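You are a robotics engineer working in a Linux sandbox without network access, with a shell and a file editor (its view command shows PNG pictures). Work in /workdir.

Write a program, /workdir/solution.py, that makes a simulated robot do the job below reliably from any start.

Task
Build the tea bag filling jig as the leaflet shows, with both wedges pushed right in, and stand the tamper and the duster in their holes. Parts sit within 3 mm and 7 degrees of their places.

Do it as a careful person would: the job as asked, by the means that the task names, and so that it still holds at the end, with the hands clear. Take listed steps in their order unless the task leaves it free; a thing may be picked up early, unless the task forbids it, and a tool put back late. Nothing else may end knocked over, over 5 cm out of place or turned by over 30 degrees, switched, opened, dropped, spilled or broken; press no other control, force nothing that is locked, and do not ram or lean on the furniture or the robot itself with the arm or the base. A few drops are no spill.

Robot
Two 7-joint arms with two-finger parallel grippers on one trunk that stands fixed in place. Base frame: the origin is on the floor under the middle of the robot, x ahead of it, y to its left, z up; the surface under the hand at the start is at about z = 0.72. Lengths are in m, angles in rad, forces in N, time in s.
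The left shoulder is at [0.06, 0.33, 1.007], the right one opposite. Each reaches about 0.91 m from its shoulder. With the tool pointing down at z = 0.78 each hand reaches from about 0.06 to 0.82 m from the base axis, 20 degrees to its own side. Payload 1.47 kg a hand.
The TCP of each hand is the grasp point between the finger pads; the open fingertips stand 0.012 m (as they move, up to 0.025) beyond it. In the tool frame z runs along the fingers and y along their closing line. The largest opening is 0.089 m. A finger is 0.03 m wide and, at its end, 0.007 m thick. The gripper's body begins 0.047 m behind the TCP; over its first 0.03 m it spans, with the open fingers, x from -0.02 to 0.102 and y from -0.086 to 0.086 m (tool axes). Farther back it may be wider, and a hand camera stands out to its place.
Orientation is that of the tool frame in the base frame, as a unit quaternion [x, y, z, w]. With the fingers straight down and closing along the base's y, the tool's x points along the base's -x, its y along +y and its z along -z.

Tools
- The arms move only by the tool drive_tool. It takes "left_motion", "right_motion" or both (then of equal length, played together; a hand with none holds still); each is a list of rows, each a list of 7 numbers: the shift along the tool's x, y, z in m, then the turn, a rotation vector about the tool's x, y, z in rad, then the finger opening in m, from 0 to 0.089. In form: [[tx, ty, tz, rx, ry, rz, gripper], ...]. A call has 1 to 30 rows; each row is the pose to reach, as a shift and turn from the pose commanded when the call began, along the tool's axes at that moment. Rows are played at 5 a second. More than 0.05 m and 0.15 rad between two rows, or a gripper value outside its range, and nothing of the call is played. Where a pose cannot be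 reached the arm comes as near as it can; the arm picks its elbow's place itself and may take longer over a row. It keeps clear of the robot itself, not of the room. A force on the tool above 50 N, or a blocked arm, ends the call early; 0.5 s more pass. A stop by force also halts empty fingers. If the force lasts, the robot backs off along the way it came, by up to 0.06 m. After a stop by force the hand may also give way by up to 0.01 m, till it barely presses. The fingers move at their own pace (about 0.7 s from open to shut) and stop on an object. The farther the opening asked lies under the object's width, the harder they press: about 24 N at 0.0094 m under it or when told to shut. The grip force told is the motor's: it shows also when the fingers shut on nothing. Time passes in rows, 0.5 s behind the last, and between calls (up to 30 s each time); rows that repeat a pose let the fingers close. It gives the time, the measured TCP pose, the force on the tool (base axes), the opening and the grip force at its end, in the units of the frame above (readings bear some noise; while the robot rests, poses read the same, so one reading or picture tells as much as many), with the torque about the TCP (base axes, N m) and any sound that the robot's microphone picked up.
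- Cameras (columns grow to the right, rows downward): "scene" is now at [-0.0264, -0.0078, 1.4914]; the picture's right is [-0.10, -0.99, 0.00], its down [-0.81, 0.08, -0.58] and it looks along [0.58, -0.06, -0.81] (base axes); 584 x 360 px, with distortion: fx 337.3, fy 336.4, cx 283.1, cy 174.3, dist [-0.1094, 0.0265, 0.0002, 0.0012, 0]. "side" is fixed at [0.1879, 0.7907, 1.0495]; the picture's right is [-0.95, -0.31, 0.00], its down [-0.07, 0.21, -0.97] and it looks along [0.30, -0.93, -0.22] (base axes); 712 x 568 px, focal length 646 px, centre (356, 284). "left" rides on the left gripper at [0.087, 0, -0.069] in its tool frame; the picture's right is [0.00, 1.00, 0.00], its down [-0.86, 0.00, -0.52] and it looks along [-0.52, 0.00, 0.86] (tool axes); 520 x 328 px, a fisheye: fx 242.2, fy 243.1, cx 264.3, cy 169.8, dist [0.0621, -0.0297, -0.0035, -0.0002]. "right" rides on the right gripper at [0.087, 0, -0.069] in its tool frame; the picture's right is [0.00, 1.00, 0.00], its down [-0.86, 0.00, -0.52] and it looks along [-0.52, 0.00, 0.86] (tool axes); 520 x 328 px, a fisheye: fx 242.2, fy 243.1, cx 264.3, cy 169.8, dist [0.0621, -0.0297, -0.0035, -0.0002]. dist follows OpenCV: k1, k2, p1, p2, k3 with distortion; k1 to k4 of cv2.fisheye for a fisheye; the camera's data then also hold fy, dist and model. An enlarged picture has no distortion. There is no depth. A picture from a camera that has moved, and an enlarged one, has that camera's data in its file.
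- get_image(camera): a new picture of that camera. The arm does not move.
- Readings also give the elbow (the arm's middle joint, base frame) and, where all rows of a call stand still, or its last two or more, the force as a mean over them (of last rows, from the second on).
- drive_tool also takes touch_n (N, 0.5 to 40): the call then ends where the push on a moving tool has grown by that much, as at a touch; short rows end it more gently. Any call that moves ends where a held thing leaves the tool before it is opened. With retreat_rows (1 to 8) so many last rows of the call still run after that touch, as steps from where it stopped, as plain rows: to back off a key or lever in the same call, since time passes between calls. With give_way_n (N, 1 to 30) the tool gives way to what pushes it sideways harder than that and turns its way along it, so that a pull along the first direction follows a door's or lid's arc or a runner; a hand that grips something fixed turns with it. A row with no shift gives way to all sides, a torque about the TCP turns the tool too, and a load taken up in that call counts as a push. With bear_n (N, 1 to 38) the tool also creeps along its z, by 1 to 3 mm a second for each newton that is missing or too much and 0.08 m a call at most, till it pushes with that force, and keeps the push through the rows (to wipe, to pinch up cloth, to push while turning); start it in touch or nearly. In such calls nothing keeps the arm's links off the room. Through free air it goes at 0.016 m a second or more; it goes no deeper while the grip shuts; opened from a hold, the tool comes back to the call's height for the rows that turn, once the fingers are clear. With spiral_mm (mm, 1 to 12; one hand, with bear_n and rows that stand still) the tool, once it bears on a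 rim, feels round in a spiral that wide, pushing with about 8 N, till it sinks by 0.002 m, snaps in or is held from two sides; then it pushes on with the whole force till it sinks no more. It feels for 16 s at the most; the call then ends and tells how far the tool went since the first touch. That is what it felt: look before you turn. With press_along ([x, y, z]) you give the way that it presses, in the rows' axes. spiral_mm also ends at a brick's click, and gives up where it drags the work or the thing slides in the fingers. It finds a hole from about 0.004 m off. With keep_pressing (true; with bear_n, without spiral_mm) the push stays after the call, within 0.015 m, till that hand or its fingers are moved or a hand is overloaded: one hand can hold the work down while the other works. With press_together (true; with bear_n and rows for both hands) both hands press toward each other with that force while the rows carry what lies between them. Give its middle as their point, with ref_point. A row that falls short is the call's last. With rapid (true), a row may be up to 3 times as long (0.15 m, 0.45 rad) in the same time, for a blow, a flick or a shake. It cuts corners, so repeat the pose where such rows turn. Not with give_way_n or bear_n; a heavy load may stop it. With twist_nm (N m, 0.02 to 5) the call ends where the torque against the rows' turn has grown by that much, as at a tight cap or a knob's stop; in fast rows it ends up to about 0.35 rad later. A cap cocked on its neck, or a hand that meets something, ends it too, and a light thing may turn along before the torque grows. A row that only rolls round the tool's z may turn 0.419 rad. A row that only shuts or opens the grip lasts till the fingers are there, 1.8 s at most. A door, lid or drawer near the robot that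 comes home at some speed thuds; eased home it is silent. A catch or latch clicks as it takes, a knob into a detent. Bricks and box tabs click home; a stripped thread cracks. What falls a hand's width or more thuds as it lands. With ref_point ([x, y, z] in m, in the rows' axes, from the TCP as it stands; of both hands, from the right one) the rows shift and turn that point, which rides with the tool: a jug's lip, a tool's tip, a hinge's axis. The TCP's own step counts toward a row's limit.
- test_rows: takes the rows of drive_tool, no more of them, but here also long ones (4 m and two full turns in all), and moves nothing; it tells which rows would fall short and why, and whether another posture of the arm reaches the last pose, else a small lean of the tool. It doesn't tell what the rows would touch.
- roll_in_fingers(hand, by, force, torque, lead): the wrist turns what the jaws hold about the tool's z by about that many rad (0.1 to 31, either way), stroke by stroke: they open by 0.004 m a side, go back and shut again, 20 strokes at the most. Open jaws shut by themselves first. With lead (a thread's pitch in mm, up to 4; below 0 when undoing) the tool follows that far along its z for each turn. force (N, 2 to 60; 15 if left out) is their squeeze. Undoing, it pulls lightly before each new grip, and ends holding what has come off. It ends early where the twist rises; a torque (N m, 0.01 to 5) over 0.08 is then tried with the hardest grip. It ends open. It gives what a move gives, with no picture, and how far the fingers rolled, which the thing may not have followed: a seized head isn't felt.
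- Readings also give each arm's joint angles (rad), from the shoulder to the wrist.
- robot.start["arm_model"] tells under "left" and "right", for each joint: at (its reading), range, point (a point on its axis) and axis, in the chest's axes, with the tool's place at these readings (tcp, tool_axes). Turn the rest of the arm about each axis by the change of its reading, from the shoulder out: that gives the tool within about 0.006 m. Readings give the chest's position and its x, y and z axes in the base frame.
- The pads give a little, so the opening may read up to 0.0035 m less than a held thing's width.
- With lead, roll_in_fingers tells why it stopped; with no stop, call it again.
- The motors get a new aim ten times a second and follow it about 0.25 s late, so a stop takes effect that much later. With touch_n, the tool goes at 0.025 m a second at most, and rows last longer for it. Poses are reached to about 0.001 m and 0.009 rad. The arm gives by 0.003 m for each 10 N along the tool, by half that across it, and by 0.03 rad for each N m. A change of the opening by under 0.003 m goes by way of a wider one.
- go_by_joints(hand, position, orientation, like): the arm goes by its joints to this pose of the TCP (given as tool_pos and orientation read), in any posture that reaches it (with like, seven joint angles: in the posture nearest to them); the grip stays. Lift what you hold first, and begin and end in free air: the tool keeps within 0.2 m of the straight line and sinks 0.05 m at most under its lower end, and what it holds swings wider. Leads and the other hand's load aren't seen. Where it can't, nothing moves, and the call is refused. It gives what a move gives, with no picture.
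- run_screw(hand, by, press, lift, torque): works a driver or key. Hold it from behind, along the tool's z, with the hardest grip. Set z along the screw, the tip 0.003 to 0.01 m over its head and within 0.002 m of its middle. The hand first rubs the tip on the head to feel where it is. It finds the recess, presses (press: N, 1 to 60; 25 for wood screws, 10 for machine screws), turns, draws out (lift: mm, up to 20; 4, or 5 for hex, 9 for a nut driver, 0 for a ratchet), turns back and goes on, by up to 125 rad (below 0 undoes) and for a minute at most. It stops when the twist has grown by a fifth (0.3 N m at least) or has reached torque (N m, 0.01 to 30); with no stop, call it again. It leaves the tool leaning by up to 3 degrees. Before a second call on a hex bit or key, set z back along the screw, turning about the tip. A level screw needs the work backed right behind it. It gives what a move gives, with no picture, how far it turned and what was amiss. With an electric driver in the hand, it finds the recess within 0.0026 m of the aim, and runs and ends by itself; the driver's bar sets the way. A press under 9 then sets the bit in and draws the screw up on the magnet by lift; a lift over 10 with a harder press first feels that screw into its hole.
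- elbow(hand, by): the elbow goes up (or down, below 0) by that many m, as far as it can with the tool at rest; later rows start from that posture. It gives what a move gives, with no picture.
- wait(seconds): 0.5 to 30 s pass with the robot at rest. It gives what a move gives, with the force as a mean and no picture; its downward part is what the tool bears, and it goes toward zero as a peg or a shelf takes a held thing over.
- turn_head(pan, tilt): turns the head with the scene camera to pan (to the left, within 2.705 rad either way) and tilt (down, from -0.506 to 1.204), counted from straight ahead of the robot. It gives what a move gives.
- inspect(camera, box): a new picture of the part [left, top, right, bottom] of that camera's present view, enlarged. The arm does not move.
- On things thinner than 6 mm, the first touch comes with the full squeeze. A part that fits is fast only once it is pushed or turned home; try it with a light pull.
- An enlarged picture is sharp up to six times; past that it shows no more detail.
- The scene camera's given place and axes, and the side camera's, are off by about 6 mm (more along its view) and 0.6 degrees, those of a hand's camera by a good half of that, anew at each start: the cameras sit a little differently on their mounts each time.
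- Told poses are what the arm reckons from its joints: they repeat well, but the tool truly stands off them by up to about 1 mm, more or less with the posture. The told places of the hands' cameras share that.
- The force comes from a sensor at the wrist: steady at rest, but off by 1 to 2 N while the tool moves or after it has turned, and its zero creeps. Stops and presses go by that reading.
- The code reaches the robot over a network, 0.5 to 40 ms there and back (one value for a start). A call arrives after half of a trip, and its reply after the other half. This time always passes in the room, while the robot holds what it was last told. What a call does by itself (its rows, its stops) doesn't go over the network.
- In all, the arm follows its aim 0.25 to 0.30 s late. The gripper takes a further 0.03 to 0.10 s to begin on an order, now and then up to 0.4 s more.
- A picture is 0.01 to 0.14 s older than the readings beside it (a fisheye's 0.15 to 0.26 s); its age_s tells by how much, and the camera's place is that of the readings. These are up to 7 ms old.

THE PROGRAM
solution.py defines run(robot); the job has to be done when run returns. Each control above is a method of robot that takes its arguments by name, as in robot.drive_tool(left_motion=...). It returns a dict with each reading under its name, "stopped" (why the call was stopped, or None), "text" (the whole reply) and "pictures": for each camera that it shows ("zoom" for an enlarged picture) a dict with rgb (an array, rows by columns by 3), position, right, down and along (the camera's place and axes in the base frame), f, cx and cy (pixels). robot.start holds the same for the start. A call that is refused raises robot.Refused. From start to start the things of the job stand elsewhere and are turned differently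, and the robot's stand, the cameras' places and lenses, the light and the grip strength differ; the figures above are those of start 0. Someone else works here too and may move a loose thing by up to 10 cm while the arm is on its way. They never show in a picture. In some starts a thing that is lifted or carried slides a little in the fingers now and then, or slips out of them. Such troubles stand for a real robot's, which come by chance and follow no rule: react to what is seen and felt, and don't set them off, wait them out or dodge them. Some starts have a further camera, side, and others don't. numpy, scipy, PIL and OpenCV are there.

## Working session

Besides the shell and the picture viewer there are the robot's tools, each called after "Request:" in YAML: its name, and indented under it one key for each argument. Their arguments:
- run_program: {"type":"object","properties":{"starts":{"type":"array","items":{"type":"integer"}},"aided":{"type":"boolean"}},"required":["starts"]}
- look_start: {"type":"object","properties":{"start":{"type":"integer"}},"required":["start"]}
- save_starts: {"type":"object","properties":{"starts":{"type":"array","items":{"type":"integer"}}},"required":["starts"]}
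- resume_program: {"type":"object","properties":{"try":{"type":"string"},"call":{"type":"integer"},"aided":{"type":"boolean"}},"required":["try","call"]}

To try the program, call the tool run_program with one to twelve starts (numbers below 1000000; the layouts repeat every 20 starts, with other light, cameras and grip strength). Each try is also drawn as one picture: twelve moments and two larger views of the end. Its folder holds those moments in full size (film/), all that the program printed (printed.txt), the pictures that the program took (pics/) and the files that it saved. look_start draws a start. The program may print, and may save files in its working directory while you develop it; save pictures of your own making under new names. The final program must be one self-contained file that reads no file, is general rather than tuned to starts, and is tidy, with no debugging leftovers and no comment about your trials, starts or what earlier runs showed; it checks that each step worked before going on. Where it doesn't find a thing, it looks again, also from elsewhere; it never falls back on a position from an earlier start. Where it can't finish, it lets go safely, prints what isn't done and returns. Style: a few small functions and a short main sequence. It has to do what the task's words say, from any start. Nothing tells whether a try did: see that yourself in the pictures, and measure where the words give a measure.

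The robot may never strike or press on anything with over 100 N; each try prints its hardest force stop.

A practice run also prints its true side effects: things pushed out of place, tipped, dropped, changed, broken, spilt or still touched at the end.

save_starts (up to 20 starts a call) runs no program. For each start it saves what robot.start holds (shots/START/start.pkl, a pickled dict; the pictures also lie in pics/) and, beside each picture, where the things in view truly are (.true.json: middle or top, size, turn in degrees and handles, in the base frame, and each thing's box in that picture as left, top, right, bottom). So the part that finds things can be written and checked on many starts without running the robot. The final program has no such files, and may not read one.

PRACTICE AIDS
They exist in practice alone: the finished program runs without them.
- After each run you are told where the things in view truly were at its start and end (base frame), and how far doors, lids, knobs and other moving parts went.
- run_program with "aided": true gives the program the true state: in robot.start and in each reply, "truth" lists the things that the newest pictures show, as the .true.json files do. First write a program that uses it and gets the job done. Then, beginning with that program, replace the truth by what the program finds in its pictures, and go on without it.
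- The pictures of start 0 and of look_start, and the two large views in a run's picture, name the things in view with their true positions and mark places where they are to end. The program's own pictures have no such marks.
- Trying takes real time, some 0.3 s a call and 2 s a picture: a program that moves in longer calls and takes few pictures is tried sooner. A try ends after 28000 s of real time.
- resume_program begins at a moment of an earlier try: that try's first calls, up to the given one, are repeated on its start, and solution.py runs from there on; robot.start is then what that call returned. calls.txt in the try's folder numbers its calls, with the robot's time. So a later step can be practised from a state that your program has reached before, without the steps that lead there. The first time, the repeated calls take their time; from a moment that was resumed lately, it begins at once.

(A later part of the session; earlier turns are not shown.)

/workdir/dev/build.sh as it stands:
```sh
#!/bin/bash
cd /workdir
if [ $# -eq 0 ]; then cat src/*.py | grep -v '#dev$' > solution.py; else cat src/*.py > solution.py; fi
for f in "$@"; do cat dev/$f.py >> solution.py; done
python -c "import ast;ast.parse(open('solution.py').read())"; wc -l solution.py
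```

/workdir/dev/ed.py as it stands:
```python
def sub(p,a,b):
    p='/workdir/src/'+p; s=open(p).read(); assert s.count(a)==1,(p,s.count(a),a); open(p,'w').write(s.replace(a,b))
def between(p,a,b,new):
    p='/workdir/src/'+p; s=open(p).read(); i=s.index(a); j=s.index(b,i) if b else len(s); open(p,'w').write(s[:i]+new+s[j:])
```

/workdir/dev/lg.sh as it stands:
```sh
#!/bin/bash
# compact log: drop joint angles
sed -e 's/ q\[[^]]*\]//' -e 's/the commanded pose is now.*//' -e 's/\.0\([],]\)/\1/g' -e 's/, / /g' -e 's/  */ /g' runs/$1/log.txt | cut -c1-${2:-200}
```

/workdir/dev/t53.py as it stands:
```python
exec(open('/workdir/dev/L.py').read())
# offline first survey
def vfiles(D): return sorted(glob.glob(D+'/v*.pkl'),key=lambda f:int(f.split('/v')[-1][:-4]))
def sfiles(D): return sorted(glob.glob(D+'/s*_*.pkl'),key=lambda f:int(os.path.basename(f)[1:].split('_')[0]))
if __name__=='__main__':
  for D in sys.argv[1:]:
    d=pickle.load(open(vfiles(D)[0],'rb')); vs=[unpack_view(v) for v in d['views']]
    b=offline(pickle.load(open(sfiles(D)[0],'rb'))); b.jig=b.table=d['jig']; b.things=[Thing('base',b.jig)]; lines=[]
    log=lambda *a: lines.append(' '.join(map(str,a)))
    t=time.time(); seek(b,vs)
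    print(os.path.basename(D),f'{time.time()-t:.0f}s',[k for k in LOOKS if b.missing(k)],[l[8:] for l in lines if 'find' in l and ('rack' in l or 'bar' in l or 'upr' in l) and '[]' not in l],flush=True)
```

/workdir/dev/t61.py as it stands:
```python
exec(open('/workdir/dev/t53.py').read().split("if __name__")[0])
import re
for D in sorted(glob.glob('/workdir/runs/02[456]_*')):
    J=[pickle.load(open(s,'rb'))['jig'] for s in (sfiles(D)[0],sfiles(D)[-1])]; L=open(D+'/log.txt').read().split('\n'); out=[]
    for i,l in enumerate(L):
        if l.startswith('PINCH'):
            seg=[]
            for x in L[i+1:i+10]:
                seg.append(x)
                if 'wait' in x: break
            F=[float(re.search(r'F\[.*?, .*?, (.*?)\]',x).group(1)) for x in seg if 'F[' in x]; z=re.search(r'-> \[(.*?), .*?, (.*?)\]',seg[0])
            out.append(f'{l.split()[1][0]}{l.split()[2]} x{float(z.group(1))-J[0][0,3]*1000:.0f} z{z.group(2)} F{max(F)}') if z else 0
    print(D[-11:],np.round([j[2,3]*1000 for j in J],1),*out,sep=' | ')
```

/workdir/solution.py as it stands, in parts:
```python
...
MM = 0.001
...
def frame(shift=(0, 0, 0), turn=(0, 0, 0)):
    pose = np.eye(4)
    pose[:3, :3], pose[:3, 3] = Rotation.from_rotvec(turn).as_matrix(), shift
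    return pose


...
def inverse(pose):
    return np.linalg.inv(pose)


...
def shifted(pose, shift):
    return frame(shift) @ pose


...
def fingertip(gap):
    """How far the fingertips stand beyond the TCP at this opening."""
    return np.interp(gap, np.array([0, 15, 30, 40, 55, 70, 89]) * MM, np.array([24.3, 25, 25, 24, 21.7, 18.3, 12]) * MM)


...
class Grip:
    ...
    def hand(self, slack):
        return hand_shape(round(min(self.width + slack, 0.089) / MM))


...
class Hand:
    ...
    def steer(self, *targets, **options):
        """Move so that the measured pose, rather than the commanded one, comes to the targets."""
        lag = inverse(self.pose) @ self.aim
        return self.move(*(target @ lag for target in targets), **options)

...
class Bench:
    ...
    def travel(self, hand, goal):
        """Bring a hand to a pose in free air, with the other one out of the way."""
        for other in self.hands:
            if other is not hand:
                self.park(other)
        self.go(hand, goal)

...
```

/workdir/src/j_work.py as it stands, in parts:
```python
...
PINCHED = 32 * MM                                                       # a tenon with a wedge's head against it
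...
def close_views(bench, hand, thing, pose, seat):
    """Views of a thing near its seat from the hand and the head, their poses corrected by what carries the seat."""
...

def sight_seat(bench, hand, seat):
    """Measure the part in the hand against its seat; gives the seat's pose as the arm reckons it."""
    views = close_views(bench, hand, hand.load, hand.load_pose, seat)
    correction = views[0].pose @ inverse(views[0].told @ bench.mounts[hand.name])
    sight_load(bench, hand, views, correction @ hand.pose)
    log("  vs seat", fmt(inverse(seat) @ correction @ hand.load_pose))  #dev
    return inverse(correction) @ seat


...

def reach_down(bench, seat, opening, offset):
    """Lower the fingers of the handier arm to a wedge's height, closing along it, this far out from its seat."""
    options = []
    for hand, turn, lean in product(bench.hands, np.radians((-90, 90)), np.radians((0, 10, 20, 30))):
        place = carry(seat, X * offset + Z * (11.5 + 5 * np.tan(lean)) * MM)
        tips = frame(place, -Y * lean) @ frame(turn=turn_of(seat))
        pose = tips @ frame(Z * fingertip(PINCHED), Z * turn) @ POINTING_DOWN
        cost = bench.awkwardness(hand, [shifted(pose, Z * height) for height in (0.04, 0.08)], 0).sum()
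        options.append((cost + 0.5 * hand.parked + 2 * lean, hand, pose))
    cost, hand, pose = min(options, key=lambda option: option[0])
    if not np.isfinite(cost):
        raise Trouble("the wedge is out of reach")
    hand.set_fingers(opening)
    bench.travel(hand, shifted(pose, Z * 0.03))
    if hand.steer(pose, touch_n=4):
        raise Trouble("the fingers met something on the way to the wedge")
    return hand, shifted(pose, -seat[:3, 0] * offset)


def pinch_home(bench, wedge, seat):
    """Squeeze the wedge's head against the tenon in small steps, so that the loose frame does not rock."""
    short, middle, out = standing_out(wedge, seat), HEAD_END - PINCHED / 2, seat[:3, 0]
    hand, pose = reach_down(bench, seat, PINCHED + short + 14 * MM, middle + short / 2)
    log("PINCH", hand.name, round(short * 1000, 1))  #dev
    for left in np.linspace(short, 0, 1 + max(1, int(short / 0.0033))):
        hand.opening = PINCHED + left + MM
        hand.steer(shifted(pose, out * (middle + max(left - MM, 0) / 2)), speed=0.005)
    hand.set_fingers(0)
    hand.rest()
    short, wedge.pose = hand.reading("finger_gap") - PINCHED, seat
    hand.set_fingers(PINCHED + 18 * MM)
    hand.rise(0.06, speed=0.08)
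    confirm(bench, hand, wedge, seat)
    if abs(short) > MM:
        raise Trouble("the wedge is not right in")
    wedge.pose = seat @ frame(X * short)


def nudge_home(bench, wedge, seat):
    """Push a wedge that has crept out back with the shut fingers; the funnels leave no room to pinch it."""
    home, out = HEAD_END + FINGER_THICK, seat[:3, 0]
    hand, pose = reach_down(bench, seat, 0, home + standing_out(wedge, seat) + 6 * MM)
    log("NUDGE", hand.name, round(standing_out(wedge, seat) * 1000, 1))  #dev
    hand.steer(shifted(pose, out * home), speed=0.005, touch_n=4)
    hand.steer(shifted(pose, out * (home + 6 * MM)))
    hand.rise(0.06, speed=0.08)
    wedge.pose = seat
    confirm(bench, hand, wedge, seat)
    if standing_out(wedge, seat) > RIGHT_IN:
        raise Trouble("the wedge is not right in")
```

```bash
cd /workdir; cp -r src src_old8; cat > /tmp/e1.py <<'E'
exec(open('/workdir/dev/ed.py').read())
sub('j_work.py','''def sight_seat(bench, hand, seat):
    """Measure the part in the hand against its seat; gives the seat's pose as the arm reckons it."""
    views = close_views(bench, hand, hand.load, hand.load_pose, seat)
    correction = views[0].pose @ inverse(views[0].told @ bench.mounts[hand.name])
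''','''def correction_of(bench, hand, view):
    """What turns a pose as the arm reckons it into the pose as a corrected view from that hand has it."""
    return view.pose @ inverse(view.told @ bench.mounts[hand.name])


def sight_seat(bench, hand, seat):
    """Measure the part in the hand against its seat; gives the seat's pose as the arm reckons it."""
    views = close_views(bench, hand, hand.load, hand.load_pose, seat)
    correction = correction_of(bench, hand, views[0])
''')
sub('j_work.py','def reach_down(bench, seat, opening, offset):','def reach_down(bench, wedge, seat, opening, offset):')
sub('j_work.py','(11.5 + 5 * np.tan(lean))','(11 + 5 * np.tan(lean))')
sub('j_work.py','''    bench.travel(hand, shifted(pose, Z * 0.03))
    if hand.steer(pose, touch_n=4):
''','''    bench.travel(hand, shifted(pose, Z * 0.03))
    view = close_views(bench, hand, wedge, wedge.pose, seat)[0]
    pose = inverse(correction_of(bench, hand, view)) @ pose
    if hand.steer(pose, touch_n=4):
''')
sub('j_work.py','reach_down(bench, seat, PINCHED + short + 14 * MM,','reach_down(bench, wedge, seat, PINCHED + short + 14 * MM,')
sub('j_work.py','reach_down(bench, seat, 0,','reach_down(bench, wedge, seat, 0,')
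sub('j_work.py','''    for left in np.linspace(short, 0, 1 + max(1, int(short / 0.0033))):
        hand.opening = PINCHED + left + MM
        hand.steer(shifted(pose, out * (middle + max(left - MM, 0) / 2)), speed=0.005)
''','''    for left in np.linspace(short + 3.3 * MM, 0, 2 + int(short / (3.3 * MM))):
        hand.opening = PINCHED + left + MM
        level = pose @ frame(Z * (fingertip(PINCHED) - fingertip(hand.opening)))
        hand.steer(shifted(level, out * (middle + max(left - MM, 0) / 2)), speed=0.005)
''')
E
python /tmp/e1.py; dev/build.sh dbg; python -c "import ast;ast.parse(open('solution.py').read())"
```

```text
2160 solution.py
```

Request:
run_program:
  starts: [96,97,98,99,100,101,102,103]

```text
start 96: the program ran to its end; ended at 893 s after 564 calls; force stops 0; side effects: none; picture: runs/028_start96/film.png
truly, at the start (base frame, m): jig base middle [0.64, -0.165, 0.732], turned -90.0 degrees; bag holder middle [0.453, -0.323, 0.757], turned 162.0 degrees; bag holder middle [0.481, -0.538, 0.757], turned 140.0 degrees; bag holder middle [0.547, -0.429, 0.757], turned -136.0 degrees; bag holder middle [0.574, -0.568, 0.757], turned -15.0 degrees; upright middle [0.582, -0.517, 0.783], turned -106.0 degrees; upright middle [0.477, -0.393, 0.783], turned -23.0 degrees; funnel bar middle [0.531, -0.151, 0.726], turned 89.0 degrees; locking wedge middle [0.462, -0.04, 0.729], turned -145.0 degrees; locking wedge middle [0.465, 0.153, 0.729], turned -93.0 degrees; leaf funnel middle [0.548, 0.22, 0.757], turned 140.0 degrees; leaf funnel middle [0.666, 0.236, 0.757], turned -45.0 degrees; leaf funnel middle [0.537, 0.125, 0.757], turned -58.0 degrees; leaf funnel middle [0.64, 0.037, 0.757], turned -88.0 degrees; leaf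 tamper middle [0.664, -0.478, 0.771], turned -88.0 degrees; leaf duster middle [0.665, -0.533, 0.772], turned -88.0 degrees
truly, at the end (base frame, m): jig base middle [0.64, -0.165, 0.732], turned -90.0 degrees; bag holder middle [0.66, -0.196, 0.765], turned -90.0 degrees; bag holder middle [0.661, -0.259, 0.765], turned 90.0 degrees; bag holder middle [0.661, -0.135, 0.765], turned -90.0 degrees; bag holder middle [0.66, -0.072, 0.765], turned 90.0 degrees; upright middle [0.66, -0.305, 0.791], turned -90.0 degrees; upright middle [0.66, -0.025, 0.791], turned 90.0 degrees; funnel bar middle [0.66, -0.165, 0.83], turned 90.0 degrees; locking wedge middle [0.66, -0.311, 0.845], turned -90.0 degrees; locking wedge middle [0.66, -0.019, 0.845], turned 90.0 degrees; leaf funnel middle [0.66, -0.073, 0.83], turned 128.0 degrees; leaf funnel middle [0.661, -0.134, 0.83], turned -54.0 degrees; leaf funnel middle [0.661, -0.258, 0.83], turned -89.0 degrees; leaf funnel middle [0.66, -0.196, 0.83], turned -135.0 degrees; leaf tamper middle [0.605, -0.115, 0.775], turned -57.0 degrees; leaf duster middle [0.606, -0.215, 0.776], turned -46.0 degrees
Setback: the right hand was stopped on its way (stopped (right hand): the held thing left the tool; the commanded pose is now the measured one).
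The jig is built.

start 97: the program ran to its end; ended at 808 s after 503 calls; force stops 0; side effects: none; picture: runs/028_start97/film.png
truly, at the start (base frame, m): jig base middle [0.64, -0.115, 0.732], turned -90.0 degrees; bag holder middle [0.454, -0.168, 0.757], turned 16.0 degrees; bag holder middle [0.434, -0.52, 0.757], turned -44.0 degrees; bag holder middle [0.515, -0.488, 0.757], turned -81.0 degrees; bag holder middle [0.579, -0.459, 0.757], turned 117.0 degrees; upright middle [0.501, -0.412, 0.783], turned -19.0 degrees; upright middle [0.558, -0.342, 0.783], turned 52.0 degrees; funnel bar middle [0.543, -0.096, 0.726], turned 91.0 degrees; locking wedge middle [0.452, 0.125, 0.729], turned -76.0 degrees; locking wedge middle [0.495, 0.177, 0.729], turned -173.0 degrees; leaf funnel middle [0.47, -0.027, 0.757], turned -180.0 degrees; leaf funnel middle [0.551, 0.291, 0.757], turned 79.0 degrees; leaf funnel middle [0.572, 0.131, 0.761], turned -89.0 degrees; leaf funnel middle [0.665, 0.254, 0.757], turned -70.0 degrees; leaf tamper middle [0.679, -0.444, 0.771], turned -89.0 degrees; leaf duster middle [0.68, -0.499, 0.772], turned -89.0 degrees
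truly, at the end (base frame, m): jig base middle [0.64, -0.115, 0.732], turned -90.0 degrees; bag holder middle [0.66, -0.208, 0.765], turned -90.0 degrees; bag holder middle [0.66, -0.084, 0.765], turned -90.0 degrees; bag holder middle [0.66, -0.022, 0.765], turned -90.0 degrees; bag holder middle [0.66, -0.146, 0.765], turned -90.0 degrees; upright middle [0.66, 0.025, 0.791], turned 90.0 degrees; upright middle [0.66, -0.255, 0.791], turned 90.0 degrees; funnel bar middle [0.66, -0.115, 0.83], turned 90.0 degrees; locking wedge middle [0.661, -0.261, 0.845], turned -90.0 degrees; locking wedge middle [0.661, 0.031, 0.845], turned 90.0 degrees; leaf funnel middle [0.661, -0.208, 0.83], turned 151.0 degrees; leaf funnel middle [0.661, -0.021, 0.83], turned 48.0 degrees; leaf funnel middle [0.661, -0.146, 0.83], turned -117.0 degrees; leaf funnel middle [0.661, -0.084, 0.83], turned -87.0 degrees; leaf tamper middle [0.605, -0.065, 0.775], turned -49.0 degrees; leaf duster middle [0.606, -0.166, 0.776], turned -58.0 degrees
The jig is built.

start 98: the program ran to its end; ended at 886 s after 545 calls; force stops 0; side effects: none; picture: runs/028_start98/film.png
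truly, at the start (base frame, m): jig base middle [0.54, -0.065, 0.732], turned -90.0 degrees; bag holder middle [0.409, -0.43, 0.757], turned 171.0 degrees; bag holder middle [0.337, -0.294, 0.757], turned 100.0 degrees; bag holder middle [0.408, -0.289, 0.757], turned 20.0 degrees; bag holder middle [0.502, -0.305, 0.757], turned 37.0 degrees; upright middle [0.366, -0.177, 0.783], turned 11.0 degrees; upright middle [0.476, -0.461, 0.783], turned -58.0 degrees; funnel bar middle [0.423, -0.072, 0.726], turned -89.0 degrees; locking wedge middle [0.348, 0.086, 0.729], turned -77.0 degrees; locking wedge middle [0.407, 0.33, 0.729], turned -106.0 degrees; leaf funnel middle [0.352, 0.26, 0.757], turned 162.0 degrees; leaf funnel middle [0.571, 0.253, 0.761], turned -103.0 degrees; leaf funnel middle [0.562, 0.351, 0.757], turned 146.0 degrees; leaf funnel middle [0.552, 0.171, 0.761], turned -103.0 degrees; leaf tamper middle [0.582, -0.395, 0.771], turned -90.0 degrees; leaf duster middle [0.582, -0.45, 0.772], turned -90.0 degrees
truly, at the end (base frame, m): jig base middle [0.54, -0.065, 0.732], turned -90.0 degrees; bag holder middle [0.56, 0.028, 0.765], turned -90.0 degrees; bag holder middle [0.561, -0.034, 0.765], turned 90.0 degrees; bag holder middle [0.561, -0.096, 0.765], turned 90.0 degrees; bag holder middle [0.56, -0.158, 0.765], turned 90.0 degrees; upright middle [0.56, 0.075, 0.791], turned 90.0 degrees; upright middle [0.56, -0.205, 0.791], turned -90.0 degrees; funnel bar middle [0.561, -0.065, 0.83], turned -90.0 degrees; locking wedge middle [0.561, -0.211, 0.845], turned -90.0 degrees; locking wedge middle [0.561, 0.08, 0.845], turned 90.0 degrees; leaf funnel middle [0.562, 0.027, 0.83], turned 149.0 degrees; leaf funnel middle [0.561,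 -0.034, 0.83], turned -148.0 degrees; leaf funnel middle [0.561, -0.158, 0.83], turned 100.0 degrees; leaf funnel middle [0.561, -0.096, 0.83], turned -136.0 degrees; leaf tamper middle [0.506, -0.015, 0.775], turned -45.0 degrees; leaf duster middle [0.506, -0.115, 0.776], turned -44.0 degrees
Setback: the fingers did not close on the wedge.
The jig is built.

start 99: the program ran to its end; ended at 796 s after 492 calls; force stops 0; side effects: none; picture: runs/028_start99/film.png
truly, at the start (base frame, m): jig base middle [0.64, -0.115, 0.732], turned -90.0 degrees; bag holder middle [0.551, -0.499, 0.757], turned -119.0 degrees; bag holder middle [0.6, -0.322, 0.757], turned 150.0 degrees; bag holder middle [0.56, -0.424, 0.757], turned 52.0 degrees; bag holder middle [0.448, -0.333, 0.757], turned -89.0 degrees; upright middle [0.521, -0.333, 0.783], turned -120.0 degrees; upright middle [0.445, -0.468, 0.783], turned 117.0 degrees; funnel bar middle [0.486, -0.111, 0.726], turned -86.0 degrees; locking wedge middle [0.528, 0.125, 0.729], turned 52.0 degrees; locking wedge middle [0.474, 0.253, 0.729], turned -31.0 degrees; leaf funnel middle [0.553, 0.22, 0.757], turned -34.0 degrees; leaf funnel middle [0.651, 0.303, 0.757], turned 93.0 degrees; leaf funnel middle [0.437, 0.143, 0.757], turned 95.0 degrees; leaf funnel middle [0.669, 0.099, 0.757], turned 98.0 degrees; leaf tamper middle [0.682, -0.445, 0.771], turned -90.0 degrees; leaf duster middle [0.682, -0.5, 0.772], turned -90.0 degrees
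truly, at the end (base frame, m): jig base middle [0.64, -0.115, 0.732], turned -90.0 degrees; bag holder middle [0.66, -0.146, 0.765], turned -90.0 degrees; bag holder middle [0.661, -0.083, 0.765], turned -90.0 degrees; bag holder middle [0.66, -0.208, 0.765], turned 90.0 degrees; bag holder middle [0.661, -0.021, 0.765], turned -90.0 degrees; upright middle [0.66, -0.255, 0.791], turned -90.0 degrees; upright middle [0.66, 0.025, 0.791], turned 90.0 degrees; funnel bar middle [0.661, -0.115, 0.83], turned -90.0 degrees; locking wedge middle [0.661, -0.261, 0.845], turned -90.0 degrees; locking wedge middle [0.661, 0.032, 0.845], turned 90.0 degrees; leaf funnel middle [0.661, -0.146, 0.83], turned 9.0 degrees; leaf funnel middle [0.661, -0.083, 0.83], turned 78.0 degrees; leaf funnel middle [0.661, -0.208, 0.83], turned 50.0 degrees; leaf funnel middle [0.661, -0.022, 0.83], turned 99.0 degrees; leaf tamper middle [0.605, -0.065, 0.775], turned -47.0 degrees; leaf duster middle [0.606, -0.165, 0.776], turned -61.0 degrees
The jig is built.

start 100: the program ran to its end; ended at 811 s after 498 calls; force stops 0; side effects: none; picture: runs/028_start100/film.png
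truly, at the start (base frame, m): jig base middle [0.59, -0.115, 0.732], turned -90.0 degrees; bag holder middle [0.378, -0.13, 0.757], turned 71.0 degrees; bag holder middle [0.468, -0.508, 0.757], turned 53.0 degrees; bag holder middle [0.48, -0.412, 0.757], turned 1.0 degrees; bag holder middle [0.411, -0.39, 0.757], turned -128.0 degrees; upright middle [0.555, -0.452, 0.783], turned -43.0 degrees; upright middle [0.56, -0.361, 0.783], turned -163.0 degrees; funnel bar middle [0.46, -0.14, 0.726], turned -93.0 degrees; locking wedge middle [0.368, -0.038, 0.729], turned -65.0 degrees; locking wedge middle [0.372, 0.143, 0.729], turned 78.0 degrees; leaf funnel middle [0.436, 0.147, 0.757], turned -40.0 degrees; leaf funnel middle [0.629, 0.268, 0.761], turned -86.0 degrees; leaf funnel middle [0.598, 0.138, 0.757], turned 79.0 degrees; leaf funnel middle [0.425, 0.27, 0.757], turned -105.0 degrees; leaf tamper middle [0.632, -0.445, 0.771], turned -90.0 degrees; leaf duster middle [0.632, -0.5, 0.772], turned -90.0 degrees
truly, at the end (base frame, m): jig base middle [0.59, -0.115, 0.732], turned -90.0 degrees; bag holder middle [0.61, -0.145, 0.765], turned 90.0 degrees; bag holder middle [0.611, -0.208, 0.765], turned 90.0 degrees; bag holder middle [0.61, -0.084, 0.765], turned 90.0 degrees; bag holder middle [0.611, -0.022, 0.765], turned -90.0 degrees; upright middle [0.61, 0.025, 0.791], turned 90.0 degrees; upright middle [0.61, -0.255, 0.791], turned -90.0 degrees; funnel bar middle [0.611, -0.115, 0.83], turned -90.0 degrees; locking wedge middle [0.611, -0.261, 0.845], turned -90.0 degrees; locking wedge middle [0.611, 0.031, 0.845], turned 90.0 degrees; leaf funnel middle [0.611, -0.145, 0.83], turned -68.0 degrees; leaf funnel middle [0.611, -0.085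, 0.83], turned -120.0 degrees; leaf funnel middle [0.611, -0.209, 0.83], turned 93.0 degrees; leaf funnel middle [0.611, -0.022, 0.83], turned -134.0 degrees; leaf tamper middle [0.556, -0.065, 0.775], turned -48.0 degrees; leaf duster middle [0.555, -0.165, 0.776], turned -60.0 degrees
The jig is built.

start 101: the program ran to its end; ended at 780 s after 493 calls; force stops 0; side effects: none; picture: runs/028_start101/film.png
truly, at the start (base frame, m): jig base middle [0.59, -0.115, 0.732], turned -90.0 degrees; bag holder middle [0.536, -0.408, 0.757], turned -1.0 degrees; bag holder middle [0.424, -0.454, 0.757], turned 93.0 degrees; bag holder middle [0.409, -0.114, 0.757], turned 93.0 degrees; bag holder middle [0.523, -0.479, 0.757], turned -123.0 degrees; upright middle [0.438, -0.356, 0.783], turned 117.0 degrees; upright middle [0.387, -0.269, 0.783], turned -163.0 degrees; funnel bar middle [0.481, -0.129, 0.726], turned -92.0 degrees; locking wedge middle [0.416, 0.158, 0.729], turned 177.0 degrees; locking wedge middle [0.431, 0.26, 0.729], turned -24.0 degrees; leaf funnel middle [0.613, 0.096, 0.757], turned -66.0 degrees; leaf funnel middle [0.522, 0.107, 0.757], turned 163.0 degrees; leaf funnel middle [0.397, 0.021, 0.757], turned -156.0 degrees; leaf funnel middle [0.6, 0.309, 0.757], turned 172.0 degrees; leaf tamper middle [0.619, -0.463, 0.771], turned -90.0 degrees; leaf duster middle [0.619, -0.518, 0.772], turned -90.0 degrees
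truly, at the end (base frame, m): jig base middle [0.59, -0.115, 0.732], turned -90.0 degrees; bag holder middle [0.61, -0.084, 0.765], turned 90.0 degrees; bag holder middle [0.611, -0.022, 0.765], turned -90.0 degrees; bag holder middle [0.61, -0.146, 0.765], turned 90.0 degrees; bag holder middle [0.61, -0.208, 0.765], turned -90.0 degrees; upright middle [0.61, -0.255, 0.791], turned 90.0 degrees; upright middle [0.61, 0.025, 0.791], turned -90.0 degrees; funnel bar middle [0.611, -0.115, 0.83], turned -90.0 degrees; locking wedge middle [0.61, -0.261, 0.845], turned -90.0 degrees; locking wedge middle [0.611, 0.031, 0.845], turned 90.0 degrees; leaf funnel middle [0.611, -0.023, 0.83], turned -83.0 degrees; leaf funnel middle [0.611, -0.208, 0.83], turned 125.0 degrees; leaf funnel middle [0.611, -0.146, 0.83], turned 174.0 degrees; leaf funnel middle [0.611, -0.084, 0.83], turned 141.0 degrees; leaf tamper middle [0.555, -0.065, 0.775], turned -48.0 degrees; leaf duster middle [0.556, -0.165, 0.776], turned -47.0 degrees
The jig is built.

start 102: the program ran to its end; ended at 913 s after 547 calls; force stops 0; side effects: none; picture: runs/028_start102/film.png
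truly, at the start (base frame, m): jig base middle [0.59, -0.015, 0.732], turned -90.0 degrees; bag holder middle [0.498, -0.25, 0.757], turned 171.0 degrees; bag holder middle [0.411, -0.21, 0.757], turned -118.0 degrees; bag holder middle [0.456, -0.408, 0.757], turned -146.0 degrees; bag holder middle [0.535, -0.436, 0.757], turned 134.0 degrees; upright middle [0.488, -0.317, 0.783], turned 21.0 degrees; upright middle [0.443, -0.326, 0.783], turned -174.0 degrees; funnel bar middle [0.49, 0.007, 0.726], turned 90.0 degrees; locking wedge middle [0.453, 0.248, 0.729], turned 82.0 degrees; locking wedge middle [0.388, 0.285, 0.729], turned 58.0 degrees; leaf funnel middle [0.566, 0.188, 0.757], turned 91.0 degrees; leaf funnel middle [0.407, 0.136, 0.757], turned -124.0 degrees; leaf funnel middle [0.41, 0.403, 0.757], turned -95.0 degrees; leaf funnel middle [0.604, 0.379, 0.757], turned -169.0 degrees; leaf tamper middle [0.609, -0.369, 0.771], turned -90.0 degrees; leaf duster middle [0.609, -0.424, 0.772], turned -90.0 degrees
truly, at the end (base frame, m): jig base middle [0.59, -0.015, 0.732], turned -90.0 degrees; bag holder middle [0.61, 0.079, 0.765], turned 90.0 degrees; bag holder middle [0.61, -0.108, 0.765], turned -90.0 degrees; bag holder middle [0.61, -0.046, 0.765], turned -90.0 degrees; bag holder middle [0.61, 0.016, 0.765], turned 90.0 degrees; upright middle [0.61, -0.155, 0.791], turned 90.0 degrees; upright middle [0.61, 0.125, 0.791], turned -90.0 degrees; funnel bar middle [0.61, -0.015, 0.83], turned 90.0 degrees; locking wedge middle [0.61, -0.161, 0.845], turned -90.0 degrees; locking wedge middle [0.61, 0.13, 0.845], turned 90.0 degrees; leaf funnel middle [0.611, -0.108, 0.83], turned 108.0 degrees; leaf funnel middle [0.61, 0.016,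 0.83], turned -121.0 degrees; leaf funnel middle [0.61, -0.046, 0.83], turned -142.0 degrees; leaf funnel middle [0.61, 0.078, 0.83], turned 143.0 degrees; leaf tamper middle [0.556, 0.035, 0.775], turned -46.0 degrees; leaf duster middle [0.555, -0.065, 0.776], turned -29.0 degrees
The jig is built.

start 103: the program ran to its end; ended at 1036 s after 622 calls; force stops 0; side effects: none; picture: runs/028_start103/film.png
truly, at the start (base frame, m): jig base middle [0.59, -0.115, 0.732], turned -90.0 degrees; bag holder middle [0.391, -0.246, 0.757], turned -99.0 degrees; bag holder middle [0.404, -0.326, 0.757], turned -5.0 degrees; bag holder middle [0.496, -0.516, 0.757], turned 34.0 degrees; bag holder middle [0.553, -0.41, 0.757], turned -25.0 degrees; upright middle [0.396, -0.09, 0.783], turned -165.0 degrees; upright middle [0.461, -0.437, 0.783], turned 15.0 degrees; funnel bar middle [0.486, -0.178, 0.726], turned -91.0 degrees; locking wedge middle [0.408, 0.065, 0.729], turned 38.0 degrees; locking wedge middle [0.417, 0.2, 0.729], turned -145.0 degrees; leaf funnel middle [0.505, 0.225, 0.757], turned -8.0 degrees; leaf funnel middle [0.491, 0.132, 0.757], turned -27.0 degrees; leaf funnel middle [0.413, 0.301, 0.757], turned -95.0 degrees; leaf funnel middle [0.605, 0.099, 0.761], turned -88.0 degrees; leaf tamper middle [0.632, -0.445, 0.771], turned -90.0 degrees; leaf duster middle [0.632, -0.5, 0.772], turned -90.0 degrees
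truly, at the end (base frame, m): jig base middle [0.59, -0.115, 0.732], turned -90.0 degrees; bag holder middle [0.61, -0.207, 0.765], turned -90.0 degrees; bag holder middle [0.61, -0.083, 0.765], turned 90.0 degrees; bag holder middle [0.611, -0.022, 0.765], turned 90.0 degrees; bag holder middle [0.611, -0.146, 0.765], turned 90.0 degrees; upright middle [0.61, 0.025, 0.791], turned -90.0 degrees; upright middle [0.61, -0.255, 0.791], turned 90.0 degrees; funnel bar middle [0.611, -0.115, 0.83], turned -90.0 degrees; locking wedge middle [0.611, -0.261, 0.845], turned -90.0 degrees; locking wedge middle [0.61, 0.031, 0.845], turned 91.0 degrees; leaf funnel middle [0.611, -0.084, 0.83], turned -38.0 degrees; leaf funnel middle [0.611, -0.146, 0.83], turned -58.0 degrees; leaf funnel middle [0.611, -0.208, 0.83], turned -169.0 degrees; leaf funnel middle [0.61, -0.023, 0.83], turned -120.0 degrees; leaf tamper middle [0.555, -0.065, 0.775], turned -62.0 degrees; leaf duster middle [0.556, -0.165, 0.776], turned -45.0 degrees
Setback: the right hand was stopped on its way (stopped (right hand): the held thing left the tool; the commanded pose is now the measured one).
Setback: the fingers did not close on the wedge.
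The jig is built.
```

```bash
cd /workdir; sed -i "s/02\[456\]_/028_/" dev/t61.py; python dev/t61.py 2>&1 | cut -c1-200; for s in 98 103; do echo == $s; dev/lg.sh 028_start$s 200 | grep -B9 -A1 "SETBACK the fingers"; dev/lg.sh 028_start$s 200 | grep -A45 "SETBACK the fingers" | grep -v "^ #" | head -12; done
```

```text
28_start100 | [719.8 719.8] | r12.3 x19 z868.3 F0.2 | r17.1 x21 z868.9 F0.4
28_start101 | [719.7 719.7] | r14.0 x20 z870.1 F0.3 | r13.3 x21 z870.8 F0.7
28_start102 | [720.5 720.5] | r17.0 x19 z868.5 F0.6 | l12.9 x13 z870.7 F0.3
28_start103 | [720.7 720.8] | r13.2 x18 z871.8 F0.6 | r14.7 x21 z871.1 F0.1
028_start96 | [719.3 719.2] | r11.7 x19 z869.1 F2.0 | r12.6 x15 z868.9 F0.2
028_start97 | [720.5 720.5] | r11.7 x21 z869.3 F0.5 | r11.7 x15 z869.8 F0.2
028_start98 | [719.4 719.5] | r12.5 x21 z868.8 F0.2 | r13.9 x21 z868.7 F2.3
028_start99 | [720.7 720.7] | r15.5 x20 z868.8 F0.2 | r13.3 x15 z869.0 F0.4
== 98
 reg [ 0.1 -0.3 0.6] [-0.14 0.09 -0.01] 0.83 0.22
 reg [0. 0.1 0.2] [-0.03 -0.02 -0.03] 0.89 0.69
 seated [ 0.4 -0.8 0.6] [ 0.11 -0.05 -0. ] 0.97 0.9
PLAN wedge wedge right 2.25 [-1.923e+02 1.511e+02 1.000e-01] [-2.000e-02 -1.000e-02 -7.713e+01] [ 20. -145.5 115. ] [ 0. 0. -90.]
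 #214 352s r drive [0 0 0 0 0 0 34] -> [559.3 -62.3 929.3] F[0.1 -0.1 -0.2] g33.6 
 #215 357s r go_by -> [353.2 61.2 819.1] F[0 -0.2 -0.1] g33.6 
pick wedge right moved [ 0.8 -0.6 -0.1] [0.01 0.02 0.24] 0.92 1.0
 #218 362s r drive [-12.6 -1 68.7 -0.7 -3.7 -4.9 34] {'touch_n': 5} -> [351.9 60.9 749.3] F[-0.3 0 0.1] g33.6 
 #219 363s r drive [0 0 0 0 0 0 6] -> [352 60.9 749.3] F[-0.1 0.1 -0.1] g5.6 
SETBACK the fingers did not close on the wedge
 #220 364s r drive [0 0 0 0 0 0 28] -> [352 60.8 749.3] F[0.2 0.2 0] g27.6 
SETBACK the fingers did not close on the wedge
 base 0.81 [-0.1 0.1 0.1] [-0.01 -0.01 -0.01]
 stock bar True 0.9 1.75 [-0.1 -0.3 0. ] [-0.24 0.06 -0.05]
 stock tool rack False 0.91 1.77 [ 0.2 -0.3 -0.1] [-0.08 -0.15 -0.06]
 stock funnel rack False 0.9 1.75 [-0. 0. -0.4] [0.22 0.22 0.04]
 stock upright True 0.85 1.39 [-0. 0.1 0.4] [ 0.24 -0.1 0.34]
 stock upright True 0.8 1.33 [-0. 0.8 -0.6] [-0.21 0.27 -0.24]
 stock holder True 0.9 1.61 [ 0. -0.1 0.1] [-0. 0.03 -0.33]
 stock holder True 0.93 1.64 [0.2 0. 0.1] [ 0.02 -0.19 -0.28]
 stock holder True 0.94 1.66 [-0.1 -0.1 0. ] [0.09 0.09 0.35]
 stock holder True 0.93 1.65 [-0.1 -0. 0.2] [-0.05 -0.05 0.18]
 stock duster False 0.88 1.4 [-0.2 -0. 0.3] [ 0.01 0.08 -0.02]
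== 103
 reg [ 1.2 -0.4 -0.1] [ 0.03 0.07 -0.08] 0.94 0.39
 seated [13.4 -0.1 -0.2] [ 0.1 -0.17 0.05] 0.91 0.73
PLAN wedge wedge left 2.38 [-1.732e+02 3.142e+02 -1.000e-01] [-2.1000e-01 -8.0000e-02 -1.4532e+02] [ 20. 145.5 115. ] [-0. 0. 90.]
 #304 523s l drive [0 0 0 0 0 0 34] -> [259.9 380.1 1060.1] F[0.2 4.4 0.6] g34.0 
 #305 526s r go_by -> [259.5 -440 1059.3] F[-0.2 0.4 1.4] g24.1 
 #306 529s l go_by -> [396.6 184.3 820.3] F[-0.2 3.7 0.3] g34.0 
pick wedge left moved [ 0.4 -0.5 -0.3] [ 0.04 -0.03 0.05] 0.99 1.0
 #309 534s l drive [-12 -0.2 69.2 0.3 -0.4 -3.9 34] {'touch_n': 5} -> [397.6 184.7 750.1] F[-0.2 0.2 -0.3] g34.0 
 #310 535s l drive [0 0 0 0 0 0 6] -> [397.6 184.7 750] F[-0.2 -0.1 -0.2] g5.9 
SETBACK the fingers did not close on the wedge
 #311 536s l drive [0 0 0 0 0 0 28] -> [397.6 184.7 750.1] F[-0.3 0.3 -0.3] g28.1 
SETBACK the fingers did not close on the wedge
 base 0.85 [-0.1 0. 0.1] [-0.02 -0.01 -0.06]
 stock bar True 0.93 1.78 [0.2 0.1 0.1] [ 0.2 -0.2 -0.05]
 stock tool rack False 0.93 1.78 [-0.1 -0. 0.1] [-0.16 -0.02 -0.09]
 stock funnel rack False 0.88 1.71 [ 0.3 0. -0.3] [-0.05 -0.06 0.04]
 stock upright True 0.86 1.4 [-0.2 0.6 0.3] [-0.09 -0.16 0.49]
 stock holder True 0.91 1.61 [-0.2 -0.2 -0. ] [ 0.24 -0.1 -0.01]
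 stock holder True 0.93 1.63 [-0. 0.2 -0.1] [-0.1 0.28 -0.29]
 stock holder True 0.94 1.63 [ 0. -0.3 -0.1] [ 0.18 -0.03 0.22]
 stock holder True 0.91 1.64 [ 0.2 -0.3 -0. ] [ 0.14 -0.09 -0.31]
 stock duster False 0.9 1.45 [ 0. -0.1 -0.1] [-0.05 -0.05 0.03]
 stock tamper False 0.71 1.36 [-0.2 0. 0.1] [ 0.1 0.03 -0.01]
```

```bash
cd /workdir; for s in 96 103; do echo == $s; dev/lg.sh 028_start$s 200 | grep -B7 -A1 "SETBACK the right"; dev/lg.sh 028_start$s 200 | grep -A60 "SETBACK the right" | grep -v "^ #" | head -12; done; grep -c CAUGHT runs/028_*/log.txt
```

```text
== 96
 #204 350s r go_by -> [531 -147.2 856.4] F[-0.3 0 -0.2] g62.4 
 #205 351s r drive [-7 -0 39.4 -0 0 -0 63] -> [531.1 -147.6 815.7] F[-0.3 0.3 0.3] g62.4 
pick bar right moved [-0.4 -0.7 0.1] [-0.02 0.11 0.05] 1.0 0.8
 #208 355s r drive [-11.8 -1.3 68.9 -0.5 0.2 0.1 63] {'touch_n': 5} -> [532.7 -147.8 745.8] F[0.2 -0.3 0] g62.4 
 #209 357s r drive [0 0 0 0 0 0 42] -> [532.5 -147.8 745.7] F[-0.2 -0.1 0.2] g54.0 
 #210 358s r drive [17.5 0.2 -98.5 -0 -0 0 42] -> [531.6 -148.4 845.4] F[0.2 0.1 -0.4] g41.7 
 #211 359s r go_by -> [533.7 -147.8 847.4] F[0.8 -0.4 0.6] g41.7 stopped (right hand): the held thing left the tool; 
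SETBACK the right hand was stopped on its way (stopped (right hand): the held thing left the tool; 
 #212 360s r drive [0 0 0 0 0 0 64] -> [532.4 -147.3 846.3] F[0.4 -0.3 0] g63.6 
SETBACK the right hand was stopped on its way (stopped (right hand): the held thing left the tool; 
 base 0.89 [ 0.1 -0.1 -0. ] [ 0. -0.03 -0.01]
 stock bar False 0.3 0.52 [-0.1 0.1 0.1] [-0.98 0.39 0.11]
 stock tool rack False 0.94 1.81 [ 0.1 0.1 -0.1] [-0.04 -0.14 -0.05]
 stock funnel rack False 0.88 1.7 [ 0. 0.1 -0. ] [0.18 0.07 0.11]
 stock upright True 0.83 1.47 [0.2 0.7 0.8] [-0.16 -0.23 -0.7 ]
 stock upright True 0.9 1.51 [ 0.1 0.3 -0. ] [-0.2 -0. -0.46]
 stock holder True 0.85 1.64 [-0.3 -0. 0.6] [0.15 0.27 0.01]
 stock holder True 0.82 1.62 [0.6 0.2 0.6] [-0.01 -0.23 0.29]
 stock holder True 0.82 1.58 [-0. -0.1 0.4] [-0.1 0.27 -0.06]
 stock holder True 0.87 1.64 [ 0.3 -0.1 0.4] [0.04 0.18 0.12]
 stock duster False 0.9 1.45 [0.1 0.1 0.2] [ 0.01 -0.09 -0.02]
== 103
 #142 254s r go_by -> [459.7 -438.4 945.1] F[0 0.2 0.5] g30.0 
 #143 255s r drive [-0 0 40 0 -0 0 30] -> [460 -438.3 904.8] F[-0.1 0.3 0.3] g30.0 
pick upright right moved [ 0.8 -1.2 -0.3] [ 0.31 -0.19 0.74] 0.97 0.93
 #146 260s r drive [-1.9 0.5 69.9 -7.9 5.7 -15.3 30] {'touch_n': 5} -> [459.1 -436.8 835.8] F[0 0 0] g30.0 
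 #147 261s r drive [0 0 0 0 0 0 2] -> [459.1 -436.8 835.9] F[0 0.1 0.1] g14.1 
 #148 262s r drive [0.3 0.3 -40 0 0 0 2] -> [458.9 -436.6 875.8] F[0.1 0 -0.5] g14.1 
 #149 265s r go_by -> [610.1 -256.1 952.2] F[-0.1 0.5 0.6] g1.9 stopped (right hand): the held thing left the tool; 
SETBACK the right hand was stopped on its way (stopped (right hand): the held thing left the tool; 
 #150 266s r drive [0 0 0 0 0 0 24] -> [610.1 -256.3 952.2] F[-0.3 0.5 0.8] g24.1 
SETBACK the right hand was stopped on its way (stopped (right hand): the held thing left the tool; 
 base 0.88 [-0.1 0. 0.1] [-0.01 -0.02 0.01]
 stock bar False 0.99 1.92 [ 0. -0.1 -0.1] [-0.06 -0.06 0.06]
 stock tool rack False 0.85 1.51 [ 0.2 0.1 -0.1] [ 0.04 -0.2 0.02]
 stock funnel rack False 0.91 1.74 [-0.3 0.1 -0. ] [ 0.04 0.19 -0.01]
 stock upright False 0.89 1.61 [-0.1 -0.2 -0. ] [-0.06 -0.02 -0.15]
 stock upright False 0.3 0.31 [-1.1 0.1 -0.1] [ 0.22 0.33 -0.19]
 stock holder True 0.83 1.65 [ 0.1 -0.3 0.9] [-0.21 0.01 -0.08]
 stock holder True 0.81 1.6 [ 0.6 -0.1 0.6] [-0.01 -0.31 -0.11]
 stock holder True 0.81 1.61 [ 0.2 -0.2 0.8] [-0.12 0.16 -0.08]
 stock holder True 0.81 1.6 [-0.2 -0.2 0.7] [-0.21 0.02 -0.06]
 stock duster False 0.92 1.46 [0. 0. 0.2] [-0. -0.03 0.05]
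runs/028_start100/log.txt:0
runs/028_start101/log.txt:0
runs/028_start102/log.txt:0
runs/028_start103/log.txt:0
runs/028_start96/log.txt:0
runs/028_start97/log.txt:0
runs/028_start98/log.txt:0
runs/028_start99/log.txt:0
```

```bash
cd /workdir; for s in 98 103; do echo == $s; dev/lg.sh 028_start$s 200 | grep -A110 "SETBACK the fingers" | grep -v "^ #" | grep -i "wedge" | head -8; done; for s in 96 103; do echo == $s; dev/lg.sh 028_start$s 200 | grep -A120 "SETBACK the right" | grep -v "^ #" | grep -v " stock \| reg " | head -14; done
```

```text
== 98
SETBACK the fingers did not close on the wedge
 stock wedge False 0.03 0.03 [-0.1 0.1 -0. ] [-0. -0.01 -0.01]
 stock wedge False 0.9 1.59 [-0. 0.1 -0.3] [ 0.04 -0. 0.04]
 find wedge []
 find wedge [1.78 1.73 1.72 1.44 1.43 1.4 1.34]
 adopt wedge 1.78 10 [-141.8 66.2 -0. ] [-2.000e-02 -0.000e+00 -6.708e+01]
PLAN wedge wedge right 2.0 [-141.8 66.2 -0. ] [-2.000e-02 -0.000e+00 -6.708e+01] [ 20. -145.5 115. ] [ 0. -0. -90.]
pick wedge right moved [ 0.4 -0.8 -0.3] [-0.05 0.04 0.18] 0.99 1.0
== 103
SETBACK the fingers did not close on the wedge
 stock wedge False 0.05 0.05 [ 0.1 -0. 0. ] [0. 0. 0.]
 stock wedge True 0.75 1.28 [-0.1 0.3 0.1] [ 0.04 -0.06 0.75]
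 find wedge []
 find wedge [1.64 1.63 1.6 1.49 1.47 1.3 1.27]
 adopt wedge 1.64 10 [-139. 379. -1.2] [ -3.93 3.4 -155.81]
PLAN wedge funnel left 0.76 [-1.769e+02 4.147e+02 -4.000e-01] [ -0.24 0.75 105.08] [-169.9 79.8 0. ] [4.000e-02 2.000e-02 6.013e+01]
PLAN wedge wedge left 2.14 [-139. 379. -1.2] [ -3.93 3.4 -155.81] [ 20. 145.5 115. ] [ 0. 0. 90.]
== 96
SETBACK the right hand was stopped on its way (stopped (right hand): the held thing left the tool; 
 base 0.89 [ 0.1 -0.1 -0. ] [ 0. -0.03 -0.01]
 find bar []
 find bar [1.93 1.35 1.07]
 adopt bar 1.93 10 [-1.113e+02 1.380e+01 1.000e-01] [4.00e-02 1.40e-01 8.88e+01]
PLAN bar bar right 1.71 [-1.113e+02 1.380e+01 1.000e-01] [4.00e-02 1.40e-01 8.88e+01] [ 20. -0. 103.] [-0. 0. 90.]
pick bar right moved [-0.2 -0.5 0.4] [-0.03 0.09 0.06] 1.0 0.8
 held [-1.1 -0.7 0.2] [ 0.64 0.14 -0.15] 0.91 0.89
 vs seat [ 0.7 -0.8 63. ] [-0.58 -0.12 0.09]
 held [ 0.1 -0. -0.2] [ 0.18 -0.07 0.1 ] 0.9 0.9
 vs seat [ 0.3 -0.3 40.8] [-0.11 0.29 0.13]
 seated [-0.3 0.3 0.8] [ 0.02 -0.01 0.05] 1.0 0.94
PLAN wedge wedge right 2.32 [-177.9 125.9 0.3] [-3.000e-01 1.000e-02 -1.447e+02] [ 20. -145.5 115. ] [ 0. 0. -90.]
pick wedge right moved [ 0. 0.6 -0.2] [-0.03 -0.05 -0.08] 0.94 1.0
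== 103
SETBACK the right hand was stopped on its way (stopped (right hand): the held thing left the tool; 
 base 0.88 [-0.1 0. 0.1] [-0.01 -0.02 0.01]
 find upright []
 find upright []
 find upright [0.46]
 find upright [0.39]
 find upright [0.38]
 changed [ -5. -265. 28.] 0.44
 find upright [1.67 1.67 0.98 0.98 0.81 0.8]
 adopt upright 1.67 10 [ -43.4 -268.2 30.4] [ 6.88 89.67 -7.58]
PLAN upright upright right 9.21 [ -43.4 -268.2 30.4] [122.14 -9.38 122.4 ] [ -89.9 -403.5 6.9] [-69.23 -69.3 -69.22]
pick upright right moved [ 1. -0.2 -1.4] [ 0.05 -0.36 0.02] 0.92 1.0
 held [ 1.6 -0.6 -0.5] [ 0.01 -0.26 0.09] 0.9 0.75
PLAN upright upright right 5.82 [ -89.9 -403.5 6.9] [-69.23 -69.3 -69.22] [ 20. -140. 8.] [ -0. -0. -90.]
```

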